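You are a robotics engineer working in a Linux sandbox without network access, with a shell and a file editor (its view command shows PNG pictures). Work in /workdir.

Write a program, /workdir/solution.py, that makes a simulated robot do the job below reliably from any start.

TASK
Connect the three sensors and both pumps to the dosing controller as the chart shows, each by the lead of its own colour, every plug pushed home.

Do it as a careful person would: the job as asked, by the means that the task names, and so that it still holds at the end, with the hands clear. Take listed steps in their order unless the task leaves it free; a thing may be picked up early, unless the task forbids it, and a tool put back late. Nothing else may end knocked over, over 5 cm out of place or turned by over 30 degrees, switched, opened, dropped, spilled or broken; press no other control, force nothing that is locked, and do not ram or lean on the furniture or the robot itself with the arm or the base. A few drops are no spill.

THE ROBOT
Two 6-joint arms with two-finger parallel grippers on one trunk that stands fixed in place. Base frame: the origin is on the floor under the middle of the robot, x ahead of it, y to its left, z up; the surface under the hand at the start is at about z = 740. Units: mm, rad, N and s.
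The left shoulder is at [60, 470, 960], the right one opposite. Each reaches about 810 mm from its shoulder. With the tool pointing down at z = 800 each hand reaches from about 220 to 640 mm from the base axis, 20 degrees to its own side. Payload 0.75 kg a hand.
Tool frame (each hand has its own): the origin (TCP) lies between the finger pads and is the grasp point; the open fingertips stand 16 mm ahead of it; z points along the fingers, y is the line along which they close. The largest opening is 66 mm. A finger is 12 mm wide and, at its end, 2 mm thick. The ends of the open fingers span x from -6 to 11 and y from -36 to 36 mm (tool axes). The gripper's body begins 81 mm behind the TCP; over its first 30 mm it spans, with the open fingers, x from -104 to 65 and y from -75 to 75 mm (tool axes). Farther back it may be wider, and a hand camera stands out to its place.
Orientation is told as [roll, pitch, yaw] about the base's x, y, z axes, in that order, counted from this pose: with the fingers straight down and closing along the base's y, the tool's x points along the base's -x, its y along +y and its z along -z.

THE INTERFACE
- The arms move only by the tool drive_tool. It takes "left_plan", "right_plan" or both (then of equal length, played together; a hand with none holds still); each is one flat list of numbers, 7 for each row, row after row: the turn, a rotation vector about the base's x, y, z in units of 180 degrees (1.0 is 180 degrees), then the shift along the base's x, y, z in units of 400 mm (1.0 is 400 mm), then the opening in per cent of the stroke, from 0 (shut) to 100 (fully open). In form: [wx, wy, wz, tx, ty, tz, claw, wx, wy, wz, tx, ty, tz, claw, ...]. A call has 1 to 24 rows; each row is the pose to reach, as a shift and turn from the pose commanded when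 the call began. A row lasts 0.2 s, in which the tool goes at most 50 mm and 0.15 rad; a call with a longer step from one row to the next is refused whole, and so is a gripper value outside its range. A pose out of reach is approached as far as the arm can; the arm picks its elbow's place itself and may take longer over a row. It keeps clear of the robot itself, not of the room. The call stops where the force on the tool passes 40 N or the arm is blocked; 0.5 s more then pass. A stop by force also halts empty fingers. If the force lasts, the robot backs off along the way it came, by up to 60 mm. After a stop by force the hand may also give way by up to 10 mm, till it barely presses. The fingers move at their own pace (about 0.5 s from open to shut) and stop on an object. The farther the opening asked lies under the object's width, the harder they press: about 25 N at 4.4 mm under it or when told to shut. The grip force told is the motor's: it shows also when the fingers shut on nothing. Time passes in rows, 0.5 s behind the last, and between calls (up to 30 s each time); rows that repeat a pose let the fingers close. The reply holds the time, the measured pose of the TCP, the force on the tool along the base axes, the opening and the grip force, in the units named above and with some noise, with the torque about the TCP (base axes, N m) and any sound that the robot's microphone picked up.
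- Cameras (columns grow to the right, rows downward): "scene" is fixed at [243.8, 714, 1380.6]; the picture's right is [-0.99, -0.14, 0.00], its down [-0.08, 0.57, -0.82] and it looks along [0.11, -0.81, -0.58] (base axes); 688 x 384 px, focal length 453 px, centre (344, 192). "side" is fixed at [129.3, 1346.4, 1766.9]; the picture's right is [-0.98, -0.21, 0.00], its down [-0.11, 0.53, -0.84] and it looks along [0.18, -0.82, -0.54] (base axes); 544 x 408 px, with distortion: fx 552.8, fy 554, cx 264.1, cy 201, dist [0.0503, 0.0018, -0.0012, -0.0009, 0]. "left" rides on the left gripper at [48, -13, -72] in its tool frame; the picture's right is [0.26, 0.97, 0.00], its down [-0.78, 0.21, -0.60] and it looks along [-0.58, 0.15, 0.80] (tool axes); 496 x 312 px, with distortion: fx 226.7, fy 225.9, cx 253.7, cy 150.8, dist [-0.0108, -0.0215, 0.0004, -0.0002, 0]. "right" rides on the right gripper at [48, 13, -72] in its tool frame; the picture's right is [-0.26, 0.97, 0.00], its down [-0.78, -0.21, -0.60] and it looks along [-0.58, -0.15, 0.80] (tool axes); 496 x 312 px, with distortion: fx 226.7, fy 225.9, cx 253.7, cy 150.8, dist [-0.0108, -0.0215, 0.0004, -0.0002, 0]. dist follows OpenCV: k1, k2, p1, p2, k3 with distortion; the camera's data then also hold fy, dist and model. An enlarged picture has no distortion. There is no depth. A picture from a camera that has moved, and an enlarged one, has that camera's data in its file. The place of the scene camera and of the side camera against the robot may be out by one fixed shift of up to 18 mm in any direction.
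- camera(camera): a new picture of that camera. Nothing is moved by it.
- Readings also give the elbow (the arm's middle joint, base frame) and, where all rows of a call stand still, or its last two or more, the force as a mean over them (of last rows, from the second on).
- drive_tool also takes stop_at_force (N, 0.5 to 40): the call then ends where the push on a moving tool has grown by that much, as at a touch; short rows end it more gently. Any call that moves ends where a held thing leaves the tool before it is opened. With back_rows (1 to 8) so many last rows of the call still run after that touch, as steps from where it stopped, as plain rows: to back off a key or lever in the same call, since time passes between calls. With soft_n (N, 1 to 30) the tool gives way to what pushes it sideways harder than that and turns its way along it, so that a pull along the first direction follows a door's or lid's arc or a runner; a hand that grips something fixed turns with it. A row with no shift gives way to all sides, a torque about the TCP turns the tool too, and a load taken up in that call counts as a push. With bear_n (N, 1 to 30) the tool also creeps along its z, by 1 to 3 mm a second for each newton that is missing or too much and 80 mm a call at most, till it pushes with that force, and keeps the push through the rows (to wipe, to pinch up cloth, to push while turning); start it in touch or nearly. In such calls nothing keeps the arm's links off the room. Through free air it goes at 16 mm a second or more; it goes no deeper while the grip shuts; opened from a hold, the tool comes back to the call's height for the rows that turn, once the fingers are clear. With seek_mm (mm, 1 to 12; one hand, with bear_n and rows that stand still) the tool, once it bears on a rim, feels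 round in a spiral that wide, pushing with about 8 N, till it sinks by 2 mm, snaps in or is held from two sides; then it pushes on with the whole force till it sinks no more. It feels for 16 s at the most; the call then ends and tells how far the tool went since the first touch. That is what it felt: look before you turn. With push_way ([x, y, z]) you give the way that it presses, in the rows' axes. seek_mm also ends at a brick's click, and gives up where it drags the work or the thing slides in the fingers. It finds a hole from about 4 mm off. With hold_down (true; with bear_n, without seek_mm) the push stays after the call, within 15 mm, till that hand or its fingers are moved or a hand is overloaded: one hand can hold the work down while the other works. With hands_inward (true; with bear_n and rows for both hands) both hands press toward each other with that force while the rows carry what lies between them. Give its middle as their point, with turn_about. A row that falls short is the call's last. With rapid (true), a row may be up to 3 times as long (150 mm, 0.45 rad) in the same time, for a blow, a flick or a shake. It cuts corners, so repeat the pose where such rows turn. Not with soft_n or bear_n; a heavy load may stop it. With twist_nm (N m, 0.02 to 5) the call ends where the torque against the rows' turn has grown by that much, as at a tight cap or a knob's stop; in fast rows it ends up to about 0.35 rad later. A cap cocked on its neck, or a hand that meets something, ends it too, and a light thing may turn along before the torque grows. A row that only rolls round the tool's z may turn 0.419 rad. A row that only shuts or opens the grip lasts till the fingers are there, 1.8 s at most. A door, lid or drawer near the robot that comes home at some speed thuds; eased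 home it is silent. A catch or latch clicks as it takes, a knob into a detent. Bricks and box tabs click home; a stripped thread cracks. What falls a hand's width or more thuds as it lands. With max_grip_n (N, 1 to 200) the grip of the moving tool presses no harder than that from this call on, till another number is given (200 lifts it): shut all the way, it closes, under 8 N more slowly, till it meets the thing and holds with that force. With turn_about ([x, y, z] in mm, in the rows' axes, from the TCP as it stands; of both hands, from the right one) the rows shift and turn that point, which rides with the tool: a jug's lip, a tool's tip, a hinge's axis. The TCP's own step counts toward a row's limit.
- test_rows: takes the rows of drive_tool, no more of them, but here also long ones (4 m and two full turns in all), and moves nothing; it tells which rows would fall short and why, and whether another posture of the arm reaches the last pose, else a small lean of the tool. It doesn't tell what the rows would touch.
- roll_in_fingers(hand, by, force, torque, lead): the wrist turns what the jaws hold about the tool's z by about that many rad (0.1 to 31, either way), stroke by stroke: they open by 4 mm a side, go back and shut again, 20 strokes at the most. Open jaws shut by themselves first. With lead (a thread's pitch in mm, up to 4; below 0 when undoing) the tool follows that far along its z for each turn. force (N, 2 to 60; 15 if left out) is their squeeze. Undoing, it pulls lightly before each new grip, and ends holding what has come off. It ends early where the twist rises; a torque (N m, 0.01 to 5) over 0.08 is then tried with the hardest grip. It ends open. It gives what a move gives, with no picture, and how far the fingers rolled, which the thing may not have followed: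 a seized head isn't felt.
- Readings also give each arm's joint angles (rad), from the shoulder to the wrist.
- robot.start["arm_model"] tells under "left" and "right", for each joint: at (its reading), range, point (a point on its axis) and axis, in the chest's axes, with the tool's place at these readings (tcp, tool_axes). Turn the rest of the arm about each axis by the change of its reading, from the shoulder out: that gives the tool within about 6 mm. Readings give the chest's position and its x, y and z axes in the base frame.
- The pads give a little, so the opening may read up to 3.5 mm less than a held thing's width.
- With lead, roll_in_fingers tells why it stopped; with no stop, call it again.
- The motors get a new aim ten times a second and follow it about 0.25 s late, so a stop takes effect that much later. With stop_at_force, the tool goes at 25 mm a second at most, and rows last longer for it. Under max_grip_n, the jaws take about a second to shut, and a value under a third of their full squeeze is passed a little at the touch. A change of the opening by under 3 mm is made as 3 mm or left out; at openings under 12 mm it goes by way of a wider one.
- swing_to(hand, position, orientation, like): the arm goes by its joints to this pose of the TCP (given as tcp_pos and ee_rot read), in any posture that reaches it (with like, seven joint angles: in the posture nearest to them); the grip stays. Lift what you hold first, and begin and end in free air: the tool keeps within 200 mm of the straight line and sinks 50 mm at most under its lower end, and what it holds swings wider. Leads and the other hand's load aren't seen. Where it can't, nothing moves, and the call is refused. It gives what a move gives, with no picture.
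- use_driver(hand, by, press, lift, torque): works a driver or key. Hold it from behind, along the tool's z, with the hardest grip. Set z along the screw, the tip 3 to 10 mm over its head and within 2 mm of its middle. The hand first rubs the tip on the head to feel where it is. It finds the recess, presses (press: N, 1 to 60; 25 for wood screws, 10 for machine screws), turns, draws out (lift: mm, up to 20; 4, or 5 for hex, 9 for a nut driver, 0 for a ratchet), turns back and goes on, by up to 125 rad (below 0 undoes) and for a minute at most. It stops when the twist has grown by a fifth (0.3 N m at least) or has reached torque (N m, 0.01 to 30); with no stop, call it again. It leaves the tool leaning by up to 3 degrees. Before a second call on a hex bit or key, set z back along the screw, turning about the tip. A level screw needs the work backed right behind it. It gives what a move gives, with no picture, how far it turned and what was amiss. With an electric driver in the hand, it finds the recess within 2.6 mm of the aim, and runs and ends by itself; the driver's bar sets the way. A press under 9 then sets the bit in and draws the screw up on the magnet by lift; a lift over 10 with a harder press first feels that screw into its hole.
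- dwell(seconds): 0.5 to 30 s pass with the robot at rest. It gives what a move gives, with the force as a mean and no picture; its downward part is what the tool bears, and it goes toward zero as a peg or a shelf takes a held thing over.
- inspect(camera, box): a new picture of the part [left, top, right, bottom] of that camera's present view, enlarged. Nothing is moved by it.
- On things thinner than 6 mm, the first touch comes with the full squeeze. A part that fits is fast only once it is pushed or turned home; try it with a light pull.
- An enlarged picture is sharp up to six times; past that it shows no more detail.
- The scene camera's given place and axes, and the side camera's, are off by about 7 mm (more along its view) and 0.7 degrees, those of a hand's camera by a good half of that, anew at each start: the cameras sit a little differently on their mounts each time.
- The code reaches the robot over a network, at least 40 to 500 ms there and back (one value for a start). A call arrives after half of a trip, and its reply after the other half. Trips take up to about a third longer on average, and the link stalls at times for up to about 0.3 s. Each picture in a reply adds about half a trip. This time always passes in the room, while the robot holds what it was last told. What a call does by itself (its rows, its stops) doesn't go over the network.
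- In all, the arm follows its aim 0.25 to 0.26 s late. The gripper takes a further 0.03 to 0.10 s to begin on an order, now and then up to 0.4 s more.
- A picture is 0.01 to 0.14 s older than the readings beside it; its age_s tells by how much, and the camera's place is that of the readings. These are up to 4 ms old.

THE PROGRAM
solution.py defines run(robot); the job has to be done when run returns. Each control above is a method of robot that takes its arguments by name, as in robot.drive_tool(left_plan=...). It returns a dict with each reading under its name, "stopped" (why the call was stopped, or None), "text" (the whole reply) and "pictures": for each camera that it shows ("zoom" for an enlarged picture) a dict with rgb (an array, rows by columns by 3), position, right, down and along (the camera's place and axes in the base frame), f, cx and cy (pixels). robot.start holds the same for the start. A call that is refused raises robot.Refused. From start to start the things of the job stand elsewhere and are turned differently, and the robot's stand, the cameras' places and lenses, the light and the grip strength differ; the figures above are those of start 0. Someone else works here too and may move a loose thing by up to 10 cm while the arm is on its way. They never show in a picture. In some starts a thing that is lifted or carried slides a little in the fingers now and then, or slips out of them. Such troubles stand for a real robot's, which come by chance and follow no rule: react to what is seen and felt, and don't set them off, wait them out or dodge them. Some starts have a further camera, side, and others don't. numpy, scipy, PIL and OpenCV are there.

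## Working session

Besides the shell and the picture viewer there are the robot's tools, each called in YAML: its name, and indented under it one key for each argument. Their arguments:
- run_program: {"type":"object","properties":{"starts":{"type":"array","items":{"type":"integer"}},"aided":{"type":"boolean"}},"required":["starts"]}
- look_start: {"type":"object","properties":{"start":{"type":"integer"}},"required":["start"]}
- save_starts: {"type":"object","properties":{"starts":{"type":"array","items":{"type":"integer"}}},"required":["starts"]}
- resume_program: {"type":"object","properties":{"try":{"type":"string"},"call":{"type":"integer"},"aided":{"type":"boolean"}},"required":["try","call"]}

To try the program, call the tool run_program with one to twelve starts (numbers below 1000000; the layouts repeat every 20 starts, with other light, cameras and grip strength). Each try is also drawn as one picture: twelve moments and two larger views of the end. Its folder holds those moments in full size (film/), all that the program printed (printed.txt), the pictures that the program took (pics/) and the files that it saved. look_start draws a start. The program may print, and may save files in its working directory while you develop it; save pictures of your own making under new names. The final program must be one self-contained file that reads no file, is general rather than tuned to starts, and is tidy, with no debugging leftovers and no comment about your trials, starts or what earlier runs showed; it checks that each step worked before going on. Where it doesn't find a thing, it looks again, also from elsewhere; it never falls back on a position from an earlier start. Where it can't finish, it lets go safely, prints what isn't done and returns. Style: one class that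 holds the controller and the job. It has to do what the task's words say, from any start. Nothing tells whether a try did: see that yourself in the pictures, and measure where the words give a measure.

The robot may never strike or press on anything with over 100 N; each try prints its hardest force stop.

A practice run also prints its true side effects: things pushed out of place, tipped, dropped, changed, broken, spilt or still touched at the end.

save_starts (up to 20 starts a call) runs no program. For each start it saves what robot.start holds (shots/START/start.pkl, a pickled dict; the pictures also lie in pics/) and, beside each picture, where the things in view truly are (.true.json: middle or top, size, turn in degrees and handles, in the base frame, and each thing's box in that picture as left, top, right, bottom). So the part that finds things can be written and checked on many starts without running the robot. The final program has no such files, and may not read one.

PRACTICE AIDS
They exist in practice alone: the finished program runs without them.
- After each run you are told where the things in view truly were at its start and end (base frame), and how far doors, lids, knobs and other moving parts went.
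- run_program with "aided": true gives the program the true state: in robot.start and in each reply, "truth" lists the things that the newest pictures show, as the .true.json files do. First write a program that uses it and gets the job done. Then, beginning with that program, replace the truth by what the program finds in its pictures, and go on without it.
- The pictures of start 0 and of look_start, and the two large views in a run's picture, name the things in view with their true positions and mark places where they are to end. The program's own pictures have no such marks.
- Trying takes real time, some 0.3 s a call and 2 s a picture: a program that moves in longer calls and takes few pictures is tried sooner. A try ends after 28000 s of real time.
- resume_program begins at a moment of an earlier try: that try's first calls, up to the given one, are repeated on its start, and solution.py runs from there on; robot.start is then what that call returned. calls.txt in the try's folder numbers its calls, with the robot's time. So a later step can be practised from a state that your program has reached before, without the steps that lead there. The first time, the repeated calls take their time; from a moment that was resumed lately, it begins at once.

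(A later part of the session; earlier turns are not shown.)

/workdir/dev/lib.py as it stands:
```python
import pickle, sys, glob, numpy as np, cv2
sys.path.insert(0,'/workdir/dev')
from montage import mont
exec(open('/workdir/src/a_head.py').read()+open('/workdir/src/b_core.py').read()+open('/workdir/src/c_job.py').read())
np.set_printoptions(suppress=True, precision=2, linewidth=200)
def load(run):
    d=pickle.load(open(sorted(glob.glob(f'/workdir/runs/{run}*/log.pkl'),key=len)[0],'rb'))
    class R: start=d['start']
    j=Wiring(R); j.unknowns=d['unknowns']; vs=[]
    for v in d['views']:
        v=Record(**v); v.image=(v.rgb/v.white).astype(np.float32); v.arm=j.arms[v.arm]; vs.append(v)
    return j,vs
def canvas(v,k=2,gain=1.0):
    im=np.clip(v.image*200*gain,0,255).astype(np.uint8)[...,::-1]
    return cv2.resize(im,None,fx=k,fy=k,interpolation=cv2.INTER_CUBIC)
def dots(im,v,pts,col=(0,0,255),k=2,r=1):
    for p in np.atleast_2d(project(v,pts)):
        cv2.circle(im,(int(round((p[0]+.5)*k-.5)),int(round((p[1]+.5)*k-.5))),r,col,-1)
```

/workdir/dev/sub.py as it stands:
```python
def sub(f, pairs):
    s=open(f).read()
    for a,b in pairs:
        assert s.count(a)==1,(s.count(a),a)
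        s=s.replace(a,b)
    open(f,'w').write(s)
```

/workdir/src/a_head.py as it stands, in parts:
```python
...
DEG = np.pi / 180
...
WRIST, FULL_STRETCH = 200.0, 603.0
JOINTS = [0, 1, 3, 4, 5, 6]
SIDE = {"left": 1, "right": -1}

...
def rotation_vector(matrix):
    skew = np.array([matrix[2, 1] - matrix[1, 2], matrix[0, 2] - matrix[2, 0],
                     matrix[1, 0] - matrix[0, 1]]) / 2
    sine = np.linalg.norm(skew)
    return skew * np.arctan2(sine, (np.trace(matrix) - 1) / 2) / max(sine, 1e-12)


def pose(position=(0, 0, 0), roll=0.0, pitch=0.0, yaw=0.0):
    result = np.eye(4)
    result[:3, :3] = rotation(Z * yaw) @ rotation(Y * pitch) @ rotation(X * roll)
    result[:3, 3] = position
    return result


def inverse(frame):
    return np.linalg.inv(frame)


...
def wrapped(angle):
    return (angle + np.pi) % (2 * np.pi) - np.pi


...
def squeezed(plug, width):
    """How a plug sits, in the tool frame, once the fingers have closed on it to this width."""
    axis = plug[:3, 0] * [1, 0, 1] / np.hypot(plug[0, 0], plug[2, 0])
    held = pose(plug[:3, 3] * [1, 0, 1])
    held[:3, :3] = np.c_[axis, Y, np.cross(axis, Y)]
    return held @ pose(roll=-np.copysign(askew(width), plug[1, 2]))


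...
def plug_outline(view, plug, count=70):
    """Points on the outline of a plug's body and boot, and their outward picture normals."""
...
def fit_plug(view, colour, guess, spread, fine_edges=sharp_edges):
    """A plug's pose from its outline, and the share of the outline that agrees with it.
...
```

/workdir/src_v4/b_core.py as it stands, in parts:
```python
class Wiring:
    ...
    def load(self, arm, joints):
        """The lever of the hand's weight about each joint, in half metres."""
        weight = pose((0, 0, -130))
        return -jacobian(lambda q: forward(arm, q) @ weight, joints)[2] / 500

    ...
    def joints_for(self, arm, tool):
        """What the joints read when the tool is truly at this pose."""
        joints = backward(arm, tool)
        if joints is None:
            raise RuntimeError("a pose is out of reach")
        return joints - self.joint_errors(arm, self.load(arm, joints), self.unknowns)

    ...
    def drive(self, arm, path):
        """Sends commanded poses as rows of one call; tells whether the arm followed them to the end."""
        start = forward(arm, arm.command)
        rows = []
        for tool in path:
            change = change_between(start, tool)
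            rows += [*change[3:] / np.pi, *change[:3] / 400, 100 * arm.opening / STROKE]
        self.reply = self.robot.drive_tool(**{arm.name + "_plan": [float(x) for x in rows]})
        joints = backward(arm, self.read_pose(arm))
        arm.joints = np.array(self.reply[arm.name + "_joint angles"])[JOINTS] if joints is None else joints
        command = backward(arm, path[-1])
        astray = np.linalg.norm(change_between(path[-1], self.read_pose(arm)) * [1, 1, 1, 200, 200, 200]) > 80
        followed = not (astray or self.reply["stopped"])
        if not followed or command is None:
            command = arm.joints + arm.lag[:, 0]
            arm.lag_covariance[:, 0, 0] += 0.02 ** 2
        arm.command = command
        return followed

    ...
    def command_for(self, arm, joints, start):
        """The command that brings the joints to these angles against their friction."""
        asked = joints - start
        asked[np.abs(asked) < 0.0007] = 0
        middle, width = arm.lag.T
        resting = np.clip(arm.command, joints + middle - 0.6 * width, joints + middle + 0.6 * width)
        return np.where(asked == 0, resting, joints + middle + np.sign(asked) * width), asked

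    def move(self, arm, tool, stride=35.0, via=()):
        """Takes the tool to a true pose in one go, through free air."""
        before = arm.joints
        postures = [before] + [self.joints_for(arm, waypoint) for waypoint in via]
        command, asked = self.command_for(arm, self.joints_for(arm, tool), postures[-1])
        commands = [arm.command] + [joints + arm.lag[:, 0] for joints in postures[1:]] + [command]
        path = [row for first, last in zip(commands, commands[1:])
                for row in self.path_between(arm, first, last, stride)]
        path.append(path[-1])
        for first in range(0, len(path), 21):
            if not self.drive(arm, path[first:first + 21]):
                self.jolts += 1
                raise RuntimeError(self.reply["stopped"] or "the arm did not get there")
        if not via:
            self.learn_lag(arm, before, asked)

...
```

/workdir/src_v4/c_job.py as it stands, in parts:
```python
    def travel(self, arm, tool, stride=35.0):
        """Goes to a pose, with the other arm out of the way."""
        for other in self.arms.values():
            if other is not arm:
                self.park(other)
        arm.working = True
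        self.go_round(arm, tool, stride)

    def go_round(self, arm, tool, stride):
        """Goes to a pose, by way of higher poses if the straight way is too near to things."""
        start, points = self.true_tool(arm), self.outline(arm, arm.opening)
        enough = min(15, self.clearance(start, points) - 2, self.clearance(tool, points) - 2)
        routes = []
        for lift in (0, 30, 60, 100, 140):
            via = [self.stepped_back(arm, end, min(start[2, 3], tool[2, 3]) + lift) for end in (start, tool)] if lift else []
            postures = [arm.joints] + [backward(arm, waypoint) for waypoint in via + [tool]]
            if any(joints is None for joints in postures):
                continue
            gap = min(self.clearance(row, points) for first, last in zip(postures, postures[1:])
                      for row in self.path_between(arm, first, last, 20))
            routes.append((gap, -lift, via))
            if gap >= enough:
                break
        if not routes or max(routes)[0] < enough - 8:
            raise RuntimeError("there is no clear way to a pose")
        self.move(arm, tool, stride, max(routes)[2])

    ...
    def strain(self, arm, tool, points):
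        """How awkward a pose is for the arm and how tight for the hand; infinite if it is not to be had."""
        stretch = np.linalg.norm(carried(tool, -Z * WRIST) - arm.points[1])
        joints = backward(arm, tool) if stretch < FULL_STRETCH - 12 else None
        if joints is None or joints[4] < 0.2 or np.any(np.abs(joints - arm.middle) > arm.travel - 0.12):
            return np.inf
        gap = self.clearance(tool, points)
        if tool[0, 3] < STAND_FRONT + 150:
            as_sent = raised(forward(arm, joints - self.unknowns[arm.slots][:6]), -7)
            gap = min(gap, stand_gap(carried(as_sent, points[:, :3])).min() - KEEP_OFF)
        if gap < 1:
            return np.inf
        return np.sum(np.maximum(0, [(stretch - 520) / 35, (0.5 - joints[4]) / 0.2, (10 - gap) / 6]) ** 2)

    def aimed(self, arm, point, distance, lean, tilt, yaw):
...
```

```bash
cd /workdir; cat > dev/t45.py <<'EOF'
import pickle,glob,numpy as np,re
np.set_printoptions(suppress=True,precision=2,linewidth=200)
Q=[]
for d in sorted(glob.glob('/workdir/runs/01[59]_start*')):
    D=pickle.load(open(d+'/log.pkl','rb')); last={}
    for x in D['drives']:
        a=x['arm']; w=x['reply'][a+'_grip_width']
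        if a in last:
            p,pw=last[a]
            if pw>19.5 and w<19.3 and w>11: Q.append(np.r_[x['joints'],w])
            dq=x['joints']-p
            if w<19.3 and pw<19.3 and np.abs(dq[[3,5]]).max()>2.0: print(d[-11:],x['call'],a,p,dq,w)
        last[a]=(x['joints'],w)
Q=np.array(Q); print(len(Q)); print(np.percentile(np.abs(Q),[0,5,25,50,75,90,95,98,100],axis=0))
print(Q[(np.abs(Q[:,5])>2.5)|(Q[:,4]<0.45)])
EOF
python3 dev/t45.py; cat runs/01[59]_start*/dbg.txt | grep -o 'lean .* cost .*' | awk '{print $2}' | sort -n | uniq -c | tr '\n' ';'; echo;  cat runs/01[59]_start*/dbg.txt | grep '^PLAN' | awk '$NF>5' | cut -c1-120
```

```text
015_start10 44 right [ 0.73  0.66  1.5   0.63  0.68 -1.97] [-0.25 -0.35  0.53 -1.02 -0.21  2.78] 12.9
015_start10 76 left [ 0.72  0.52  1.74  0.28  0.43 -1.73] [-0.03 -0.03 -0.05 -0.55  0.28  2.51] 13.2
015_start10 155 right [ 0.82  0.68  1.52  0.29  0.34 -1.35] [ 0.05 -0.03 -0.05 -0.86  0.42  2.62] 12.9
015_start10 278 left [ 0.86  0.67  1.41  0.39  0.92 -1.41] [-0.26 -0.33  0.57 -0.82 -0.46  2.27] 12.9
015_start10 308 left [ 0.77  0.44  1.84  0.47  0.78 -1.62] [-0.22 -0.12  0.23 -1.23 -0.29  2.67] 13.2
015_start10 365 left [ 0.78  0.37  2.05  0.8   0.78 -1.75] [ 0.17  0.27 -0.5  -1.43 -0.11  3.01] 13.2
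015_start12 317 left [ 1.05  0.53  1.68  0.35  0.64 -0.94] [-0.16  0.12 -0.22 -0.83  0.12  2.11] 12.9
015_start14 74 right [ 0.64  0.33  2.05  0.55  0.62 -1.06] [ 0.23  0.17 -0.3  -1.05  0.08  2.18] 13.0
015_start14 251 left [ 1.02  0.51  1.7   0.48  0.77 -1.22] [-0.29 -0.23  0.45 -1.34 -0.19  2.65] 12.9
015_start14 282 left [ 1.03  0.58  1.6   0.5   1.02 -1.4 ] [-0.03  0.09 -0.19 -0.9  -0.17  2.66] 13.0
015_start14 332 right [ 0.75  0.41  1.91  0.47  0.87 -1.79] [-0.12 -0.11  0.18 -0.88 -0.37  2.63] 12.9
015_start14 362 right [ 0.76  0.33  2.05  0.51  0.82 -1.86] [ 0.17  0.26 -0.48 -0.89 -0.02  2.89] 12.9
015_start15 43 left [ 0.79  0.71  1.43  0.15  0.6  -1.59] [-0.09 -0.2   0.27 -0.49  0.14  2.42] 12.9
015_start15 74 left [ 0.73  0.59  1.6   0.42  0.62 -1.65] [ 0.19  0.15 -0.25 -0.68 -0.07  2.75] 12.9
015_start15 137 right [ 0.82  0.66  1.46  0.39  0.84 -1.06] [-0.03 -0.05  0.09 -0.6  -0.23  2.  ] 12.9
015_start15 167 right [ 0.71  0.45  1.82  0.48  0.69 -1.21] [-0.06  0.01 -0.04 -0.79 -0.07  2.08] 12.9
015_start15 197 right [ 0.76  0.4   1.92  0.5   0.64 -1.2 ] [ 0.06  0.27 -0.45 -0.57 -0.14  2.11] 12.9
015_start15 307 left [ 0.98  0.54  1.67  0.42  0.8  -1.39] [-0.12  0.14 -0.26 -0.79  0.06  2.4 ] 12.9
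015_start17 43 right [ 0.75  0.51  1.73  0.57  0.65 -1.92] [ 0.18  0.06 -0.15 -0.95  0.13  3.03] 12.9
015_start17 72 right [ 0.91  0.62  1.49 -0.15  0.72 -0.54] [ 0.15 -0.27  0.48 -0.13  0.1   2.3 ] 12.9
015_start17 175 left [ 0.86  0.69  1.37  0.45  1.1  -1.57] [-0.18 -0.41  0.7  -0.86 -0.56  2.46] 12.8
015_start17 206 left [ 0.9   0.49  1.75  0.5   0.85 -1.47] [ 0.05  0.11 -0.18 -0.82 -0.2   2.72] 12.8
015_start17 241 right [ 0.67  0.36  1.98  0.57  0.72 -1.57] [ 0.06  0.    0.01 -0.94 -0.24  2.56] 14.6
015_start17 290 right [ 0.7   0.25  2.17  0.63  0.63 -1.54] [ 0.23  0.37 -0.63 -0.82  0.01  2.55] 12.8
015_start17 321 right [ 0.61  0.29  2.16  1.01  0.57 -1.81] [ 0.08 -0.04  0.31 -2.96 -0.08  4.31] 12.8
015_start17 335 right [ 0.66  0.28  2.41 -1.94  0.46  2.47] [-0.23  0.14 -0.75  2.01  0.88 -2.04] 12.8
015_start17 337 right [0.38 0.42 1.66 0.16 1.36 0.3 ] [ 0.31 -0.17  0.74 -1.96 -0.86  2.04] 12.8
015_start17 398 left [ 1.    0.51  1.74  0.62  0.85 -0.91] [-0.07  0.06 -0.15 -1.09 -0.04  2.19] 12.9
/015_start2 44 right [ 0.74  0.6   1.59  0.4   0.63 -1.62] [ 0.14  0.06 -0.13 -0.86  0.14  2.74] 13.0
/015_start2 141 left [ 0.68  0.51  1.71  0.55  0.74 -1.22] [-0.13 -0.16  0.27 -0.88 -0.27  2.18] 12.8
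/015_start2 202 right [ 0.85  0.6   1.55  0.39  0.91 -1.53] [-0.14 -0.17  0.29 -0.9  -0.37  2.56] 12.8
/015_start2 231 left [ 0.69  0.45  1.79  0.58  0.76 -1.4 ] [ 0.14  0.21 -0.37 -0.72 -0.12  2.48] 12.8
/015_start2 291 left [ 0.94  0.41  1.87  0.56  0.64 -1.15] [-0.1   0.23 -0.39 -0.91  0.12  2.34] 12.8
/015_start2 322 right [ 0.84  0.51  1.72  0.43  0.87 -1.62] [ 0.06  0.19 -0.33 -0.78 -0.21  2.74] 13.0
/015_start3 171 left [ 0.98  0.82  1.15  0.36  0.97 -1.43] [-0.42 -0.47  0.84 -0.85 -0.5   2.38] 13.0
/015_start3 207 left [ 0.97  0.76  1.25  0.4   1.04 -1.37] [-0.08 -0.07  0.13 -0.72 -0.36  2.49] 13.0
/015_start3 297 right [ 0.78  0.29  2.12  0.55  0.54 -1.28] [ 0.09  0.39 -0.7  -0.93  0.26  2.33] 13.0
/015_start4 43 right [ 0.77  0.56  1.62  0.38  0.77 -1.14] [-0.15 -0.29  0.49 -1.03 -0.15  2.12] 12.9
/015_start4 74 right [ 0.66  0.38  2.07  1.09  0.3  -1.95] [ 0.16 -0.02 -0.02 -1.84  0.2   3.32] 12.9
/015_start4 101 right [ 0.68  0.41  1.88  0.47  0.65 -1.19] [ 0.27  0.21 -0.36 -0.83 -0.    2.35] 12.9
/015_start4 130 right [ 0.85  0.44  1.83  0.43  0.66 -1.11] [ 0.09  0.14 -0.25 -0.9   0.13  2.29] 12.9
/015_start4 161 left [ 0.9   0.73  1.31  0.21  0.82 -1.44] [ 0.03 -0.11  0.2  -0.28  0.14  2.57] 12.9
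/015_start4 179 left [ 0.85  0.65  1.45  0.44  0.82 -1.44] [ 0.14  0.05 -0.09 -0.75 -0.1   2.7 ] 12.9
/015_start4 212 left [ 0.81  0.83  1.1   0.26  1.56 -2.89] [-0.01 -0.33  0.54 -0.37 -0.57  2.53] 12.9
/015_start4 305 left [ 1.07  0.75  1.3   0.44  1.02 -1.35] [-0.52 -0.49  0.86 -1.   -0.43  2.33] 12.9
/015_start4 337 left [ 1.    0.58  1.57  0.51  0.97 -1.26] [-0.08 -0.04  0.03 -0.9  -0.2   2.47] 12.9
/015_start5 77 left [ 0.76  0.68  1.46  0.38  0.66 -1.52] [-0.16 -0.28  0.46 -0.78 -0.13  2.36] 13.0
/015_start5 106 left [ 0.7   0.67  1.43  0.43  0.94 -1.42] [ 0.16  0.02 -0.05 -0.68 -0.24  2.4 ] 13.0
/015_start5 138 left [ 0.6   0.4   1.91  0.52  0.76 -1.62] [-0.14 -0.08  0.12 -0.81 -0.28  2.23] 13.0
/015_start5 170 left [ 0.86  0.45  1.82  0.45  0.65 -1.18] [-0.47 -0.18  0.29 -1.09 -0.14  2.  ] 13.0
/015_start5 234 right [ 0.72  0.5   1.71  0.45  0.8  -1.39] [ 0.05  0.04 -0.08 -0.85 -0.11  2.38] 13.0
/015_start5 265 right [ 0.68  0.43  1.92  0.82  0.71 -1.76] [ 0.27  0.33 -0.55 -1.34 -0.22  3.13] 13.0
/015_start5 296 left [ 0.63  0.29  2.11  0.56  0.6  -1.42] [ 0.23  0.36 -0.63 -0.98  0.19  2.5 ] 13.0
/015_start5 329 left [ 0.87  0.41  1.88  0.54  0.72 -1.11] [-0.07  0.15 -0.26 -0.99  0.02  2.16] 13.0
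/015_start7 302 left [ 0.77  0.33  2.07  0.63  0.74 -1.32] [ 0.03  0.29 -0.53 -0.83 -0.1   2.36] 13.0
/015_start7 347 left [ 0.74  0.38  2.03  0.94  0.6  -1.62] [ 0.18  0.1  -0.17 -1.57  0.26  3.43] 13.0
/015_start8 44 right [ 0.75  0.58  1.71  0.62  0.29 -1.91] [-0.25 -0.26  0.31 -0.97  0.19  2.57] 13.2
/015_start8 78 right [ 0.71  0.54  1.69  0.39  0.59 -1.55] [ 0.11  0.07 -0.12 -0.68 -0.    2.51] 13.0
/015_start8 109 left [ 0.78  0.62  1.61  0.24  0.39 -1.17] [-0.06 -0.15  0.19 -0.8   0.23  2.37] 13.0
/015_start8 140 left [ 0.74  0.72  1.33  0.4   0.91 -1.08] [ 0.13  0.01 -0.   -0.53 -0.35  2.2 ] 13.0
/015_start8 170 left [ 0.7   0.62  1.52  0.47  1.04 -1.69] [-0.12 -0.27  0.47 -0.94 -0.58  2.73] 13.0
/015_start8 202 left [ 0.7   0.56  1.62  0.45  1.08 -1.92] [ 0.16  0.11 -0.21 -0.65 -0.38  2.9 ] 13.0
/015_start9 202 left [ 0.81  0.47  1.77  0.54  0.83 -1.37] [-0.41 -0.18  0.3  -0.82 -0.39  2.12] 13.0
/015_start9 291 left [ 0.88  0.4   1.9   0.57  0.79 -1.44] [-0.1   0.2  -0.35 -0.77 -0.15  2.53] 13.0
019_start18 47 right [ 0.41  0.4   1.97  0.78  0.54 -2.37] [ 0.34  0.18 -0.4  -1.02  0.26  3.26] 13.0
019_start18 116 left [ 0.82  0.76  1.28  0.33  0.74 -0.81] [ 0.02 -0.23  0.41 -0.96 -0.11  2.03] 13.0
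019_start18 148 left [ 0.87  0.7   1.39  0.34  0.7  -0.81] [ 0.08  0.1  -0.09 -0.63 -0.34  2.02] 13.0
019_start18 217 left [ 0.76  0.44  1.84  0.48  0.79 -1.56] [-0.2  -0.09  0.15 -0.85 -0.29  2.32] 13.0
019_start18 314 left [ 0.52  0.52  1.71  0.48  0.93 -2.1 ] [ 0.17 -0.08  0.13 -0.87 -0.33  2.98] 13.0
019_start18 350 left [ 0.79  0.34  2.01  0.49  0.61 -1.26] [ 0.06  0.31 -0.5  -0.64 -0.14  2.23] 13.0
019_start19 46 right [ 0.85  0.77  1.26  0.33  0.62 -1.11] [ 0.05 -0.1   0.18 -0.79 -0.    2.4 ] 13.0
019_start19 200 left [ 0.75  0.66  1.44  0.39  1.01 -1.57] [-0.28 -0.37  0.62 -0.76 -0.57  2.28] 12.8
019_start19 231 left [ 0.52  0.48  1.8   0.58  0.73 -1.49] [ 0.38  0.19 -0.35 -0.99 -0.12  2.64] 12.8
019_start19 262 left [ 0.72  0.3   2.1   0.5   0.58 -1.29] [-0.29  0.    0.   -1.11 -0.06  2.11] 12.8
019_start19 369 left [ 0.54  0.36  2.04  0.48  0.58 -1.23] [ 0.33  0.3  -0.57 -0.91  0.2   2.3 ] 13.0
019_start19 409 left [ 0.7   0.28  2.13  0.57  0.7  -1.35] [ 0.1   0.29 -0.5  -0.99  0.01  2.37] 13.0
019_start21 44 left [ 0.46  0.62  1.56  0.57  0.83 -2.09] [ 0.24  0.05 -0.15 -0.68 -0.19  2.91] 12.9
019_start21 138 left [ 0.44  0.49  1.75  0.49  0.91 -1.72] [-0.17 -0.1   0.15 -0.63 -0.4   2.12] 12.9
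019_start21 236 right [ 0.79  0.77  1.26  0.46  0.95 -1.2 ] [-0.06 -0.1   0.18 -0.73 -0.34  2.12] 12.9
019_start21 287 left [ 0.42  0.34  2.01  0.53  0.84 -1.81] [ 0.21  0.26 -0.44 -0.61 -0.26  2.6 ] 12.9
019_start21 383 left [ 0.58  0.21  2.25  0.62  0.59 -1.48] [ 0.06  0.36 -0.63 -0.98  0.09  2.42] 12.9
019_start26 45 left [ 0.46  0.41  1.89  0.53  0.64 -1.56] [-0.05 -0.14  0.24 -1.17 -0.14  2.5 ] 13.0
019_start26 108 left [ 0.58  0.56  1.66  0.6   0.79 -1.42] [ 0.32  0.11 -0.2  -1.04 -0.16  2.69] 13.0
019_start26 140 left [ 0.47  0.41  1.89  0.53  0.78 -1.53] [ 0.33  0.14 -0.24 -1.01 -0.08  2.7 ] 13.0
019_start27 140 left [ 0.75  0.55  1.66  0.48  0.61 -0.87] [ 0.17  0.17 -0.26 -0.89 -0.12  2.25] 12.9
019_start27 306 left [ 0.82  0.25  2.16  0.58  0.58 -1.28] [ 0.03  0.41 -0.7  -1.    0.21  2.46] 12.9
019_start27 350 left [ 0.76  0.31  2.1   0.74  0.53 -1.32] [-0.18 -0.03  0.09 -1.65 -0.04  3.29] 13.4
019_start30 46 right [ 0.75  0.71  1.35  0.37  0.86 -1.67] [-0.   -0.1   0.18 -0.45 -0.17  2.53] 12.9
019_start30 110 left [ 0.68  0.52  1.74  0.49  0.45 -1.94] [ 0.04 -0.05 -0.01 -0.82  0.19  2.8 ] 13.2
019_start30 140 left [ 0.64  0.53  1.68  0.46  0.74 -1.72] [ 0.28  0.19 -0.32 -0.69 -0.24  2.79] 12.9
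019_start30 267 left [ 0.85  0.74  1.3   0.38  1.03 -1.54] [-0.23 -0.39  0.7  -0.87 -0.57  2.45] 12.9
019_start30 297 left [ 0.78  0.49  1.78  0.45  0.87 -1.78] [-0.19 -0.18  0.33 -1.19 -0.4   2.74] 12.9
019_start30 329 left [ 0.85  0.37  1.99  0.53  0.78 -1.46] [ 0.05  0.29 -0.55 -0.97  0.01  2.54] 12.9
019_start31 48 right [0.45 0.51 2.2  2.2  0.31 2.71] [ 0.03 -0.13  0.07 -0.17 -0.07 -2.1 ] 12.8
019_start31 49 right [0.48 0.39 2.27 2.03 0.24 0.6 ] [-0.01 -0.08  0.04 -0.11  0.03 -2.58] 12.8
019_start31 103 left [ 1.    0.88  1.04  0.3   0.79 -0.9 ] [-0.1  -0.49  0.88 -0.98 -0.23  2.34] 12.8
019_start31 134 left [ 0.92  0.65  1.5   0.42  0.62 -0.82] [ 0.16  0.18 -0.27 -0.87 -0.23  2.39] 12.8
019_start31 167 left [ 1.11  0.83  1.14  0.35  0.79 -0.73] [-0.34 -0.54  0.96 -1.03 -0.35  2.07] 12.8
019_start31 235 right [ 0.42  0.24  2.21  1.11  0.45 -1.38] [ 0.04 -0.08  0.19 -1.93  0.17  2.44] 12.8
019_start31 341 right [ 0.53  0.19  2.33  1.12  0.52 -1.84] [ 0.12  0.09 -0.07 -1.81  0.09  3.  ] 12.8
019_start31 389 right [ 0.61  0.16  2.41  1.22  0.45 -1.74] [ 0.3   0.34 -0.54 -1.66  0.3   2.92] 12.8
019_start33 110 left [ 0.84  0.58  1.73  1.13  0.28 -2.28] [ 0.07  0.06 -0.38 -0.99  0.84  2.07] 13.3
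019_start33 169 left [ 0.83  0.62  1.53  0.54  0.69 -1.08] [ 0.24  0.2  -0.3  -0.87 -0.29  2.57] 13.0
019_start33 237 right [ 0.5   0.25  2.16  0.59  0.74 -1.86] [ 0.15  0.01  0.04 -1.36 -0.21  3.09] 13.0
019_start33 268 right [ 0.52  0.14  2.34  0.66  0.62 -1.79] [ 0.35  0.33 -0.56 -1.1   0.05  2.96] 13.0
019_start33 384 left [ 1.06  0.84  1.11  0.54  1.08 -1.47] [-0.02 -0.15  0.27 -0.91 -0.4   2.72] 13.0
019_start35 76 right [ 0.83  0.66  1.47  0.39  0.84 -1.06] [ 0.03  0.01 -0.05 -0.81 -0.01  2.18] 13.0
019_start35 108 left [ 0.76  0.66  1.6   0.52  0.39 -1.99] [-0.03 -0.19  0.21 -1.02  0.22  2.99] 12.8
019_start35 141 left [ 0.69  0.59  1.62  0.6   0.65 -1.86] [ 0.25  0.13 -0.22 -0.97 -0.17  3.04] 12.8
019_start35 175 right [ 0.71  0.47  1.81  0.47  0.71 -1.22] [-0.05 -0.   -0.04 -0.81 -0.09  2.08] 12.8
019_start35 205 right [ 0.77  0.39  1.93  0.49  0.64 -1.18] [ 0.1   0.33 -0.58 -0.74  0.07  2.22] 12.8
019_start35 283 left [ 1.09  0.72  1.35  0.35  0.91 -1.22] [-0.19 -0.07  0.12 -0.87 -0.14  2.39] 13.0
019_start36 146 left [ 0.63  0.39  2.05  1.17  0.33 -2.23] [ 0.13 -0.03 -0.08 -1.43  0.21  3.27] 12.9
019_start36 178 left [ 0.63  0.45  1.82  0.55  0.78 -1.45] [ 0.36  0.24 -0.43 -0.82 -0.08  2.74] 12.9
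019_start36 288 left [ 0.9   0.44  1.82  0.5   0.65 -1.06] [ 0.08  0.22 -0.4  -0.86  0.2   2.37] 12.9
019_start36 324 left [ 0.84  0.33  2.03  0.64  0.76 -1.28] [-0.3  -0.11  0.14 -1.13 -0.22  2.29] 12.9
019_start36 355 left [ 0.8   0.33  2.09  0.71  0.85 -1.33] [ 0.13  0.23 -0.47 -1.07 -0.11  2.61] 12.9
019_start37 48 right [ 0.77  0.51  1.84  1.    0.36 -2.45] [-0.09 -0.26  0.36 -1.74  0.23  3.57] 13.3
019_start37 105 right [ 0.79  0.56  1.59  0.35  0.8  -1.54] [ 0.11  0.01 -0.04 -0.61 -0.    2.54] 13.0
019_start37 138 left [ 0.85  0.58  1.6   0.22  0.63 -0.81] [ 0.1   0.09 -0.12 -0.51 -0.1   2.09] 13.0
019_start37 188 left [ 0.9   0.56  1.63  0.4   0.74 -0.97] [-0.25 -0.28  0.48 -0.93 -0.26  2.1 ] 13.0
019_start37 218 left [ 0.88  0.53  1.68  0.48  0.85 -1.33] [ 0.11  0.15 -0.27 -0.94  0.04  2.63] 13.0
019_start37 284 left [ 0.99  0.55  1.67  0.5   0.8  -0.92] [-0.43 -0.29  0.48 -1.17 -0.23  2.04] 13.0
019_start37 318 right [ 0.66  0.36  1.97  0.56  0.76 -1.67] [ 0.1   0.   -0.02 -0.96 -0.19  2.71] 13.0
019_start37 347 right [ 0.7   0.26  2.12  0.62  0.67 -1.66] [ 0.25  0.36 -0.58 -0.86 -0.05  2.74] 13.0
019_start37 380 left [ 1.02  0.55  1.66  0.53  0.92 -0.82] [-0.11  0.04 -0.12 -0.87 -0.1   2.  ] 13.0
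252
[[ 0.39  0.36  0.92  0.    0.24  0.04 12.7 ]
 [ 0.52  0.47  1.17  0.12  0.31  0.25 12.8 ]
 [ 0.71  0.57  1.43  0.36  0.43  0.81 12.9 ]
 [ 0.8   0.67  1.71  0.51  0.55  1.26 13.  ]
 [ 0.91  0.8   1.9   0.69  0.66  1.65 13.  ]
 [ 1.03  0.87  2.09  0.83  0.83  2.06 13.66]
 [ 1.08  0.94  2.16  1.03  0.93  2.46 15.5 ]
 [ 1.11  0.96  2.21  1.5   1.26  2.71 16.  ]
 [ 1.21  1.08  2.45  2.2   1.44  2.92 18.3 ]]
[[ 0.7   0.7   1.65  0.37  0.33 -1.84 16.  ]
 [ 0.7   0.64  1.77  0.36  0.38 -0.79 12.9 ]
 [ 0.79  0.85  1.41  0.45  0.28 -1.55 15.1 ]
 [ 0.71  0.54  1.97  0.71  0.42 -0.88 12.9 ]
 [ 0.81  0.52  2.02  0.72  0.36 -0.78 12.9 ]
 [ 1.    0.68  1.68  0.37  0.44 -0.85 12.9 ]
 [ 0.39  0.48  1.9  -0.37  0.4   0.64 12.9 ]
 [ 0.75  0.58  1.89  0.5   0.34 -0.98 12.9 ]
 [ 1.01  0.53  2.   -0.69  0.26  0.77 12.9 ]
 [ 1.05  0.68  1.68  0.33  0.44 -0.57 13.  ]
 [ 0.92  0.65  1.75  0.37  0.43 -0.86 12.9 ]
 [ 0.92  0.68  1.77 -1.03  0.4   1.52 12.9 ]
 [ 1.01  0.62  1.81  0.35  0.37 -0.75 12.9 ]
 [ 0.89  0.75  1.6  -0.73  0.3  -0.21 15.1 ]
 [ 0.81  0.68  1.68  0.25  0.45 -0.4  12.8 ]
 [ 0.71  0.43  2.21  0.86  0.43 -1.8  12.9 ]
 [ 0.84  0.88  1.31 -0.28  0.4  -0.46 13.  ]
 [ 0.81  0.61  1.83  0.41  0.38 -0.78 13.  ]
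 [ 0.81  0.46  2.17  0.81  0.35 -1.55 13.  ]
 [ 0.91  0.62  1.82  0.54  0.42 -0.68 13.  ]
 [ 0.62  0.58  1.99  1.55  0.28 -2.45 12.9 ]
 [ 0.81  0.96  1.09  0.26  1.44 -2.92 12.9 ]
 [ 0.7   0.48  2.11  0.88  0.35 -1.12 12.9 ]
 [ 0.81  0.45  2.16  0.9   0.29 -1.04 12.9 ]
 [ 0.64  0.47  2.13  0.82  0.42 -1.71 13.  ]
 [ 0.65  0.67  1.71  0.31  0.4  -0.66 13.  ]
 [ 0.73  0.63  1.79  0.32  0.35 -0.63 13.  ]
 [ 1.02  0.67  1.72  0.36  0.44 -0.61 13.  ]
 [ 0.72  0.53  2.02  0.72  0.36 -1.03 13.  ]
 [ 0.84  0.49  2.1   0.76  0.26 -0.92 13.  ]
 [ 0.72  0.77  1.59  0.81  0.24 -2.16 14.5 ]
 [ 0.75  0.78  1.52  0.38  0.29 -1.33 15.6 ]
 [ 0.86  0.59  1.88  0.26  0.35 -0.59 13.  ]
 [ 0.89  0.58  1.9   0.54  0.4  -0.77 13.  ]
 [ 0.69  0.67  1.71 -0.25  0.29 -0.15 13.  ]
 [ 0.7   0.63  1.78  0.19  0.33 -0.22 13.  ]
 [ 0.92  0.66  1.72  0.21  0.37 -0.25 13.  ]
 [ 1.01  0.65  1.74  0.12  0.35 -0.07 12.7 ]
 [ 0.4   0.6   1.87  0.97  0.46 -2.57 15.1 ]
 [ 0.68  0.67  1.8  -1.16  0.38  0.54 15.1 ]
 [ 0.67  0.44  2.19  0.99  0.36 -1.27 13.  ]
 [ 0.81  0.5   2.05  0.7   0.43 -1.49 13.  ]
 [ 0.9   0.98  1.15 -0.44  0.41 -0.37 15.7 ]
 [ 0.59  0.65  1.74  0.23  0.37 -1.27 13.  ]
 [ 0.98  1.05  0.95 -0.63  1.32  2.88 13.  ]
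 [ 0.72  0.47  2.13  0.75  0.4  -1.56 12.8 ]
 [ 0.79  0.79  1.46 -0.39  0.48  2.65 12.8 ]
 [ 0.52  0.52  2.03  0.65  0.43 -1.44 13.  ]
 [ 0.58  0.78  1.51  0.29  0.3  -1.24 13.8 ]
 [ 1.13  0.94  1.14 -0.37  1.29  2.64 12.9 ]
 [ 0.6   0.4   2.29  0.96  0.39 -1.86 12.9 ]
 [ 0.91  0.62  1.81  0.44  0.41 -0.54 13.  ]
 [ 0.82  0.55  1.96  0.73  0.44 -1.   13.  ]
 [ 0.73  0.63  1.79  0.29  0.34 -0.6  12.9 ]
 [ 1.03  0.67  1.7   0.34  0.44 -0.59 13.2 ]
 [ 0.83  0.5   2.09  0.77  0.29 -0.99 12.9 ]
 [ 0.71  0.54  1.99  0.72  0.42 -1.13 13.2 ]
 [ 0.85  0.43  2.22  0.91  0.39 -1.62 12.9 ]
 [ 0.75  0.49  2.14  1.14  0.37 -1.75 13.7 ]
 [ 0.66  0.71  1.64  0.6   0.38 -2.1  15.3 ]
 [ 0.99  0.68  1.68  0.36  0.44 -0.85 12.9 ]
 [ 0.71  0.54  1.97  0.73  0.42 -0.9  12.9 ]
 [ 0.81  0.52  2.02  0.72  0.35 -0.79 12.9 ]
 [ 0.45  0.51  2.2   2.2   0.31  2.71 16.  ]
 [ 1.07  0.94  1.13 -0.28  1.36  2.82 12.8 ]
 [ 0.41  0.49  2.18  1.56  0.35 -1.87 12.8 ]
 [ 1.1   0.77  1.48 -0.    1.29  2.74 12.8 ]
 [ 0.53  0.43  2.35  1.62  0.41 -2.39 12.8 ]
 [ 0.61  0.39  2.45  2.04  0.34 -2.59 12.8 ]
 [ 0.77  0.6   1.83 -0.31  0.31 -0.23 13.  ]
 [ 0.72  0.6   1.85  0.48  0.37 -0.9  13.  ]
 [ 0.81  0.76  1.62  1.31  0.25 -2.5  15.4 ]
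 [ 0.53  0.36  2.38  0.96  0.42 -2.12 12.8 ]
 [ 0.74  0.82  1.47  0.67  0.32 -2.14 16.  ]
 [ 0.93  0.67  1.72  0.35  0.44 -0.81 13.  ]
 [ 1.    0.63  1.81  0.38  0.38 -0.81 13.  ]
 [ 0.8   0.59  1.91 -0.97  0.32  0.37 15.5 ]
 [ 0.73  0.54  1.96 -0.01  0.33 -0.14 12.9 ]
 [ 0.6   0.59  1.96  1.51  0.3  -2.66 12.9 ]
 [ 0.74  0.71  1.73  1.29  0.31 -2.71 15.5 ]]
      6 -32;      7 -24;     13 -16;     23 -8;    143 0;     38 8;      9 16;      8 24;      3 32;
PLAN c31 t41.0 red right re(467,-20,746 h125 q0.95 c0.0*) lean -24 tilt 22 cost 6.7
PLAN c65 t94.2 grd left gr(467,112,748 h-120 q1.00 c0.0*) lean 24 tilt 12 cost 6.8
PLAN c144 t208.0 rec right re(483,-6,748 h108 q0.97 c0.0*) lean -32 tilt 22 cost 9.9
PLAN c31 t53.7 grd left gr(474,30,746 h-124 q1.00 c0.0*) lean 24 tilt 12 cost 7.6
PLAN c62 t86.1 red right re(437,-53,746 h86 q1.00 c0.0*) lean -16 tilt 12 cost 6.5
PLAN c79 t115.8 grd left gr(447,45,745 h-99 q1.00 c0.0*) lean 32 tilt 12 cost 9.6
PLAN c150 t241.0 grd left gr(416,-6,747 h-127 q1.00 c0.0*) lean 16 tilt 12 cost 5.9
PLAN c33 t42.1 red right re(491,-61,747 h109 q1.00 c0.0*) lean -32 tilt 22 cost 10.2
PLAN c98 t126.8 grd left gr(479,57,746 h-99 q1.00 c0.0*) lean 24 tilt 22 cost 5.3
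PLAN c35 t42.7 rec right re(471,-211,746 h120 q1.00 c0.0*) lean -24 tilt 17 cost 6.0
PLAN c68 t87.6 red right re(509,-187,746 h66 q0.99 c0.0*) lean -32 tilt 17 cost 9.2
PLAN c66 t80.7 red right re(502,29,747 h88 q1.00 c0.0*) lean -32 tilt 22 cost 8.5
PLAN c123 t158.3 grd left gr(481,176,747 h-90 q1.00 c0.0*) lean 16 tilt 17 cost 5.2
PLAN c155 t198.5 puc left pu(462,96,745 h93 q1.00 c0.0*) lean -24 tilt 22 cost 8.7
PLAN c301 t380.7 pud left pu(501,97,747 h94 q1.00 c0.9*) lean -24 tilt -12 cost 19.2
PLAN c94 t138.8 grd left gr(548,135,748 h-87 q0.93 c0.0*) lean 24 tilt 22 cost 7.4
PLAN c193 t282.6 red right re(462,98,747 h75 q1.00 c0.0*) lean -24 tilt 32 cost 7.1
PLAN c255 t372.7 puc right pu(376,-0,746 h96 q0.97 c0.0*) lean 0 tilt 22 cost 10.0
PLAN c66 t119.7 red right re(483,-7,746 h105 q0.97 c0.0*) lean -24 tilt 17 cost 6.1
PLAN c98 t180.2 grd left gr(468,111,747 h-120 q1.00 c0.0*) lean 24 tilt 17 cost 6.6
PLAN c33 t44.5 red right re(436,-223,746 h105 q1.00 c0.0*) lean -32 tilt 22 cost 9.2
PLAN c35 t45.0 red right re(431,-142,746 h71 q1.00 c0.0*) lean -16 tilt 17 cost 5.6
PLAN c98 t129.4 grd left gr(422,7,746 h-116 q0.95 c0.0*) lean 32 tilt 27 cost 10.6
PLAN c356 t482.5 blc None bl(183,-120,746 h-109 q0.88 c0.0*) None
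PLAN c96 t160.6 grd left gr(483,38,745 h-122 q1.00 c0.0*) lean 32 tilt 17 cost 9.6
PLAN c33 t42.3 red right re(438,-170,746 h64 q1.00 c0.0*) lean -24 tilt 17 cost 5.3
PLAN c132 t172.6 grd left gr(419,136,747 h-105 q1.00 c0.0*) lean 24 tilt 27 cost 6.6
PLAN c35 t56.2 red right re(429,-55,746 h123 q1.00 c0.0*) lean -32 tilt 22 cost 9.8
PLAN c159 t258.2 grd left gr(447,44,745 h-102 q1.00 c0.0*) lean 24 tilt -12 cost 17.5
```

```bash
cd /workdir; python3 - <<'EOF'
exec(open('dev/sub.py').read())
sub('src/b_core.py',[('''        followed = not (astray or self.reply["stopped"])
        if not followed or command is None:
            command = arm.joints + arm.lag[:, 0]
            arm.lag_covariance[:, 0, 0] += 0.02 ** 2
        arm.command = command
''','''        followed = not (astray or self.reply["stopped"])
        if not followed or command is None:
            command = arm.joints + arm.lag[:, 0]
            arm.lag_covariance[:, 0, 0] += 0.02 ** 2
        arm.command = arm.joints + wrapped(command - arm.joints)
'''),
('''    def move(self, arm, tool, stride=35.0, via=()):
        """Takes the tool to a true pose in one go, through free air."""
        before = arm.joints
        postures = [before] + [self.joints_for(arm, waypoint) for waypoint in via]
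        command, asked = self.command_for(arm, self.joints_for(arm, tool), postures[-1])
        commands = [arm.command] + [joints + arm.lag[:, 0] for joints in postures[1:]] + [command]
''','''    def move(self, arm, tool, stride=35.0, via=(), may_spin=False):
        """Takes the tool to a true pose in one go; unless it may spin round, the wrist stops at its limit."""
        before = arm.joints
        postures = [before] + [self.joints_for(arm, waypoint) for waypoint in (*via, tool)]
        for last, joints in zip(postures, postures[1:]):
            if not may_spin and abs(joints[5] - last[5]) > np.pi:
                joints[5] = np.copysign(arm.travel[5] - JOINT_MARGIN, last[5])
        command, asked = self.command_for(arm, postures[-1], postures[-2])
        commands = [arm.command] + [joints + arm.lag[:, 0] for joints in postures[1:-1]] + [command]
''')])
sub('src/a_head.py',[('JOINTS = [0, 1, 3, 4, 5, 6]\n','JOINTS, JOINT_MARGIN = [0, 1, 3, 4, 5, 6], 0.12\n')])
sub('src/c_job.py',[('self.move(arm, tool, stride, max(routes)[2])','self.move(arm, tool, stride, max(routes)[2], may_spin=True)'),
('> arm.travel - 0.12)','> arm.travel - JOINT_MARGIN)'),
('''        return np.sum(np.maximum(0, [(stretch - 520) / 35, (0.5 - joints[4]) / 0.2, (10 - gap) / 6]) ** 2)
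''','''        excess = (stretch - 520) / 35, (0.5 - joints[4]) / 0.2, (abs(joints[5]) - 2.5) / 0.25, (10 - gap) / 6
        return np.sum(np.maximum(0, excess) ** 2)
''')])
EOF
grep -nE 'TUG|XX|PLAN|table v' runs/019_start27/dbg.txt | cut -c1-200 | sed -n 1,60p | grep -B3 -A6 TUG | head -40; grep -n -A12 'PLAN c98' runs/019_start33/dbg.txt | cut -c1-200
```

```text
335:PLAN c295 t455.9 blc left bl(257,148,745 h-98 q1.00 c0.0*) lean 0 tilt 22 cost 1.4
370:  table v78 bl(309,131,746 h-87 q0.60 c1.0C*)
371:PLAN c326 t503.6 bld left bl(309,131,746 h-87 q0.60 c1.0C*) lean 0 tilt 17 cost 0.4
374: TUG c328 bl(310,131,746 h-88 q0.60 c0.3C*)
376:  table v80 bl(310,131,746 h-88 q0.60 c0.3C*)
377:XX c330 t509.0 tug: the cord can't be gripped
379:  table v81 bl(310,130,746 h-87 q0.59 c0.9C*)
380:PLAN c332 t511.4 bld left bl(310,130,746 h-87 q0.59 c0.9C*) lean 0 tilt 27 cost 1.7
383: TUG c334 bl(310,131,746 h-88 q0.59 c0.3C*)
385:  table v83 bl(310,131,746 h-88 q0.59 c0.3C*)
386:XX c336 t518.9 tug: the cord can't be gripped
388:  table v84 bl(310,131,746 h-87 q0.62 c0.9C*)
389:PLAN c338 t521.4 bld left bl(310,131,746 h-87 q0.62 c0.9C*) lean 0 tilt 27 cost 4.9
399:XX c348 t538.7 measure_held: the plug can't be made out between the fingers
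408:  table v87 bl(446,325,745 h17 q1.00 c0.0*)
108:PLAN c98 t129.4 grd left gr(422,7,746 h-116 q0.95 c0.0*) lean 32 tilt 27 cost 10.6
109-    move left c99 t133.6 to [393.3  27.3 801.4] err [-3.6  5.1 -1.6] [ 2.4  1.3 -0.6] F [-0.8, 1.2, 2.6] 
110-  close v30 gr(421,5,745 h-117 q0.95 c0.0*) 0 28
111-    move left c101 t135.0 to [400.5  21.  786.2] err [ 1.1  1.7 -2.2] [ 0.8 -0.5  0.1] F [-5.8, 6.4, 5.8] 
112-    move left c102 t136.0 to [407.1  17.7 774.3] err [-0.8  0.6  0.4] [-0.3 -0.3  0.1] F [-7.1, 5.5, 5.6] 
113-    move left c103 t137.3 to [411.4  15.5 766.7] err [-1.  -1.4  0.7] [ 0.1  0.1 -0.4] F [-8.1, 6.3, 5.8] 
114-    move left c104 t138.5 to [414.7  13.8 760.7] err [0.3 0.5 1.8] [ 0.2 -0.3  0.4] F [-6.0, 6.8, 9.9] 
115-  jaws 0 -> 15.4 24.9
116-    move left c107 t142.6 to [390.9  19.8 826.9] err [-1.8 -0.1 -7. ] [-0.3  1.  -0.4] F [7.2, -7.1, -9.4] via
117-XX c108 t142.6 measure_held: the plug can't be made out between the fingers
118-    move left c109 t144.6 to [389.   19.7 820. ] err [-0.4 -1.4  1.3] [-0.4 -0.  -0.1] F [-3.3, 2.2, 0.0] via
119- LAY c109 grd
120-    move left c111 t153.3 to [370.9  88.7 819.4] err [-32.4  -6.8 -20.7] [-1.4 12.2 -4.8] F [-4.3, 6.8, 3.2] via
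```

```bash
cd /workdir; cat dev/show.py; python3 dev/show.py 019_start27 78 79 80 85 86 87; cp dev/m.png dev/m1.png; python3 dev/show.py 019_start33 30 31 32
```

```text
exec(open('/workdir/dev/lib.py').read())
ims=[]
for a in sys.argv[1:]:
    if 'start' in a: run=a; j,vs=load(run+'/' if 0 else run); continue
    if a[0]=='c':
        lo,_,hi=a[1:].partition('-'); sel=[v for v in vs if int(lo)<=v.call<=int(hi or lo)]
    else: sel=[vs[int(a)]]
    for v in sel:
        im=canvas(v,1,1.15)
        if hasattr(v,'plug'): dots(im,v,plug_outline(v,v.plug,40)[0],(0,255,255),1,1)
        cv2.putText(im,f'{run[4:]} v{v.n} c{v.call} {v.kind}',(5,15),0,0.5,(0,0,255)); ims.append(im)
out=mont(ims,3 if len(ims)<10 else 4)
if out.shape[1]>1600: out=cv2.resize(out,None,fx=.8,fy=.8,interpolation=cv2.INTER_AREA)
cv2.imwrite('/workdir/dev/m.png',out)
```

View /workdir/dev/m1.png

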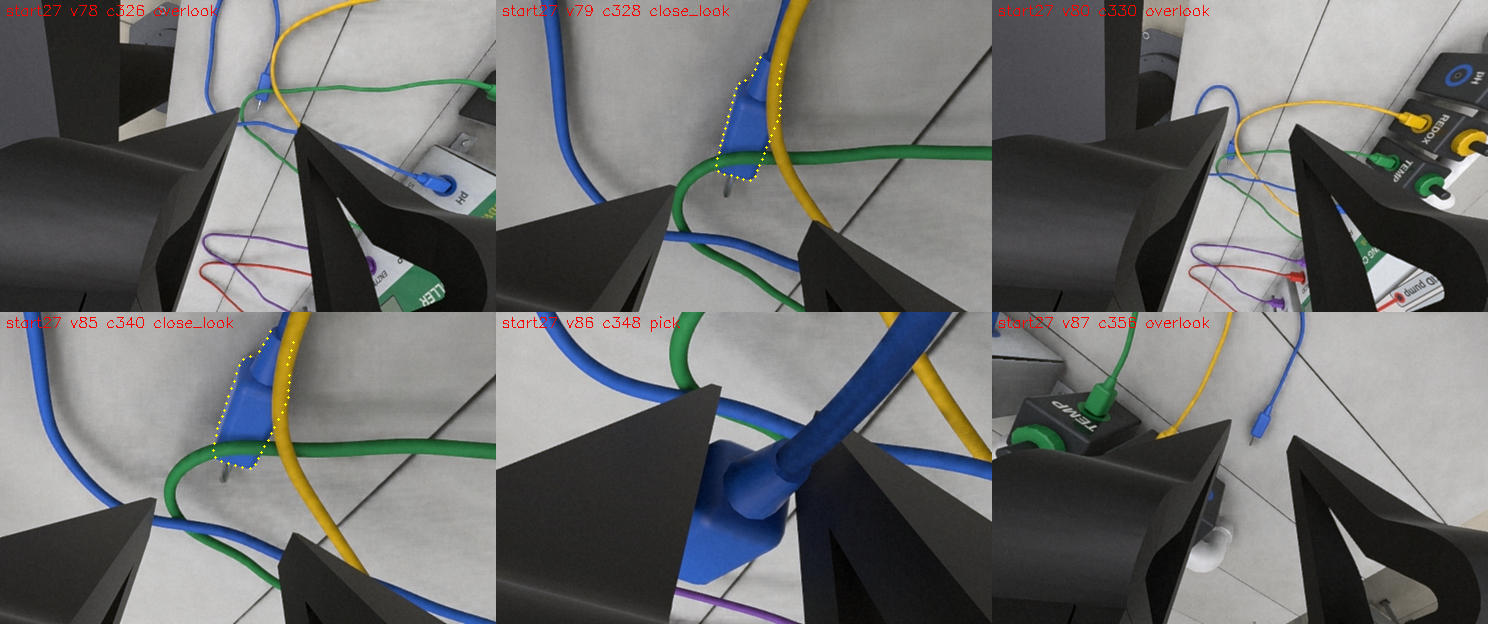

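View /workdir/dev/m.png

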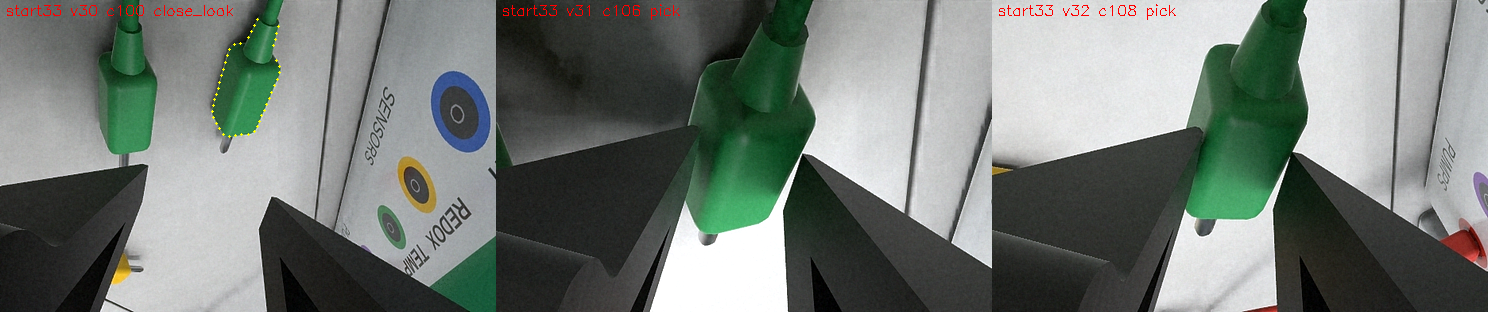

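```bash
cd /workdir; cat > dev/t46.py <<'EOF'
exec(open('/workdir/dev/lib.py').read())
D=pickle.load(open('runs/019_start33/log.pkl','rb'))
for d in D['drives']:
    if 104<=d['call']<=112: print(d['call'],d['reply']['left_grip_width'])
j,vs=load('019_start33'); v=vs[32]; w=[d['reply']['left_grip_width'] for d in D['drives'] if d['call']==107][0]
print(v.held, w)
g=v.tool@squeezed(v.held,w); res=[]
for x,z,pitch,roll in itertools.product((0,-6,6),(0,-4,4),(0,-.25,.25,-.5,.5),(0,.4,-.4,.8)):
    p,q=fit_plug(v,'green',g@pose((x,0,z),pitch=pitch,roll=roll),(3,1.2,3,.15,.12,.03)); d=inverse(g)@p
    res.append((q,x,z,pitch,roll,*d[:3,3],*rotation_vector(d[:3,:3])/DEG,p))
res.sort(key=lambda r:-r[0])
for r in res[:8]: print(np.array(r[:-1]))
im=canvas(v,2); dots(im,v,plug_outline(v,g,60)[0],(0,0,255)); dots(im,v,plug_outline(v,res[0][-1],60)[0],(0,255,255)); cv2.imwrite('dev/m.png',im)
print(inverse(v.tool)@res[0][-1])
EOF
python3 dev/t46.py
```

```text
104 28.1
105 15.4
107 13.3
109 13.3
110 13.3
111 13.3
112 13.3
[[-0.9   0.22 -0.39  4.05]
 [ 0.    0.87  0.5   0.  ]
 [ 0.45  0.45 -0.78 20.16]
 [ 0.    0.    0.    1.  ]] 13.3
[  0.71   0.     0.     0.     0.    -1.48  -1.01  -2.14 -12.53  -0.53  -0.72]
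[  0.71   0.    -4.    -0.25   0.    -0.76  -0.87  -2.76 -13.45  -1.41  -1.12]
[  0.71   0.     0.     0.    -0.4   -1.54  -1.08  -2.04 -14.16  -0.6   -0.91]
[  0.7   -6.    -4.     0.     0.    -1.61  -1.03  -2.02 -12.28  -0.3   -0.65]
[  0.69  -6.    -4.     0.    -0.4   -1.4   -1.03  -2.18 -13.87  -0.73  -0.89]
[  0.68   0.    -4.     0.     0.    -1.22  -0.96  -2.35 -12.99  -0.99  -0.84]
[  0.68  -6.     0.     0.     0.    -2.08  -1.14  -1.55 -11.15   0.58  -0.43]
[  0.68   6.    -4.     0.    -0.4   -0.81  -0.9   -2.73 -14.4   -1.65  -1.06]
[[-0.9   0.09 -0.43  6.32]
 [-0.01  0.97  0.24 -1.05]
 [ 0.44  0.22 -0.87 21.39]
 [ 0.    0.    0.    1.  ]]
```

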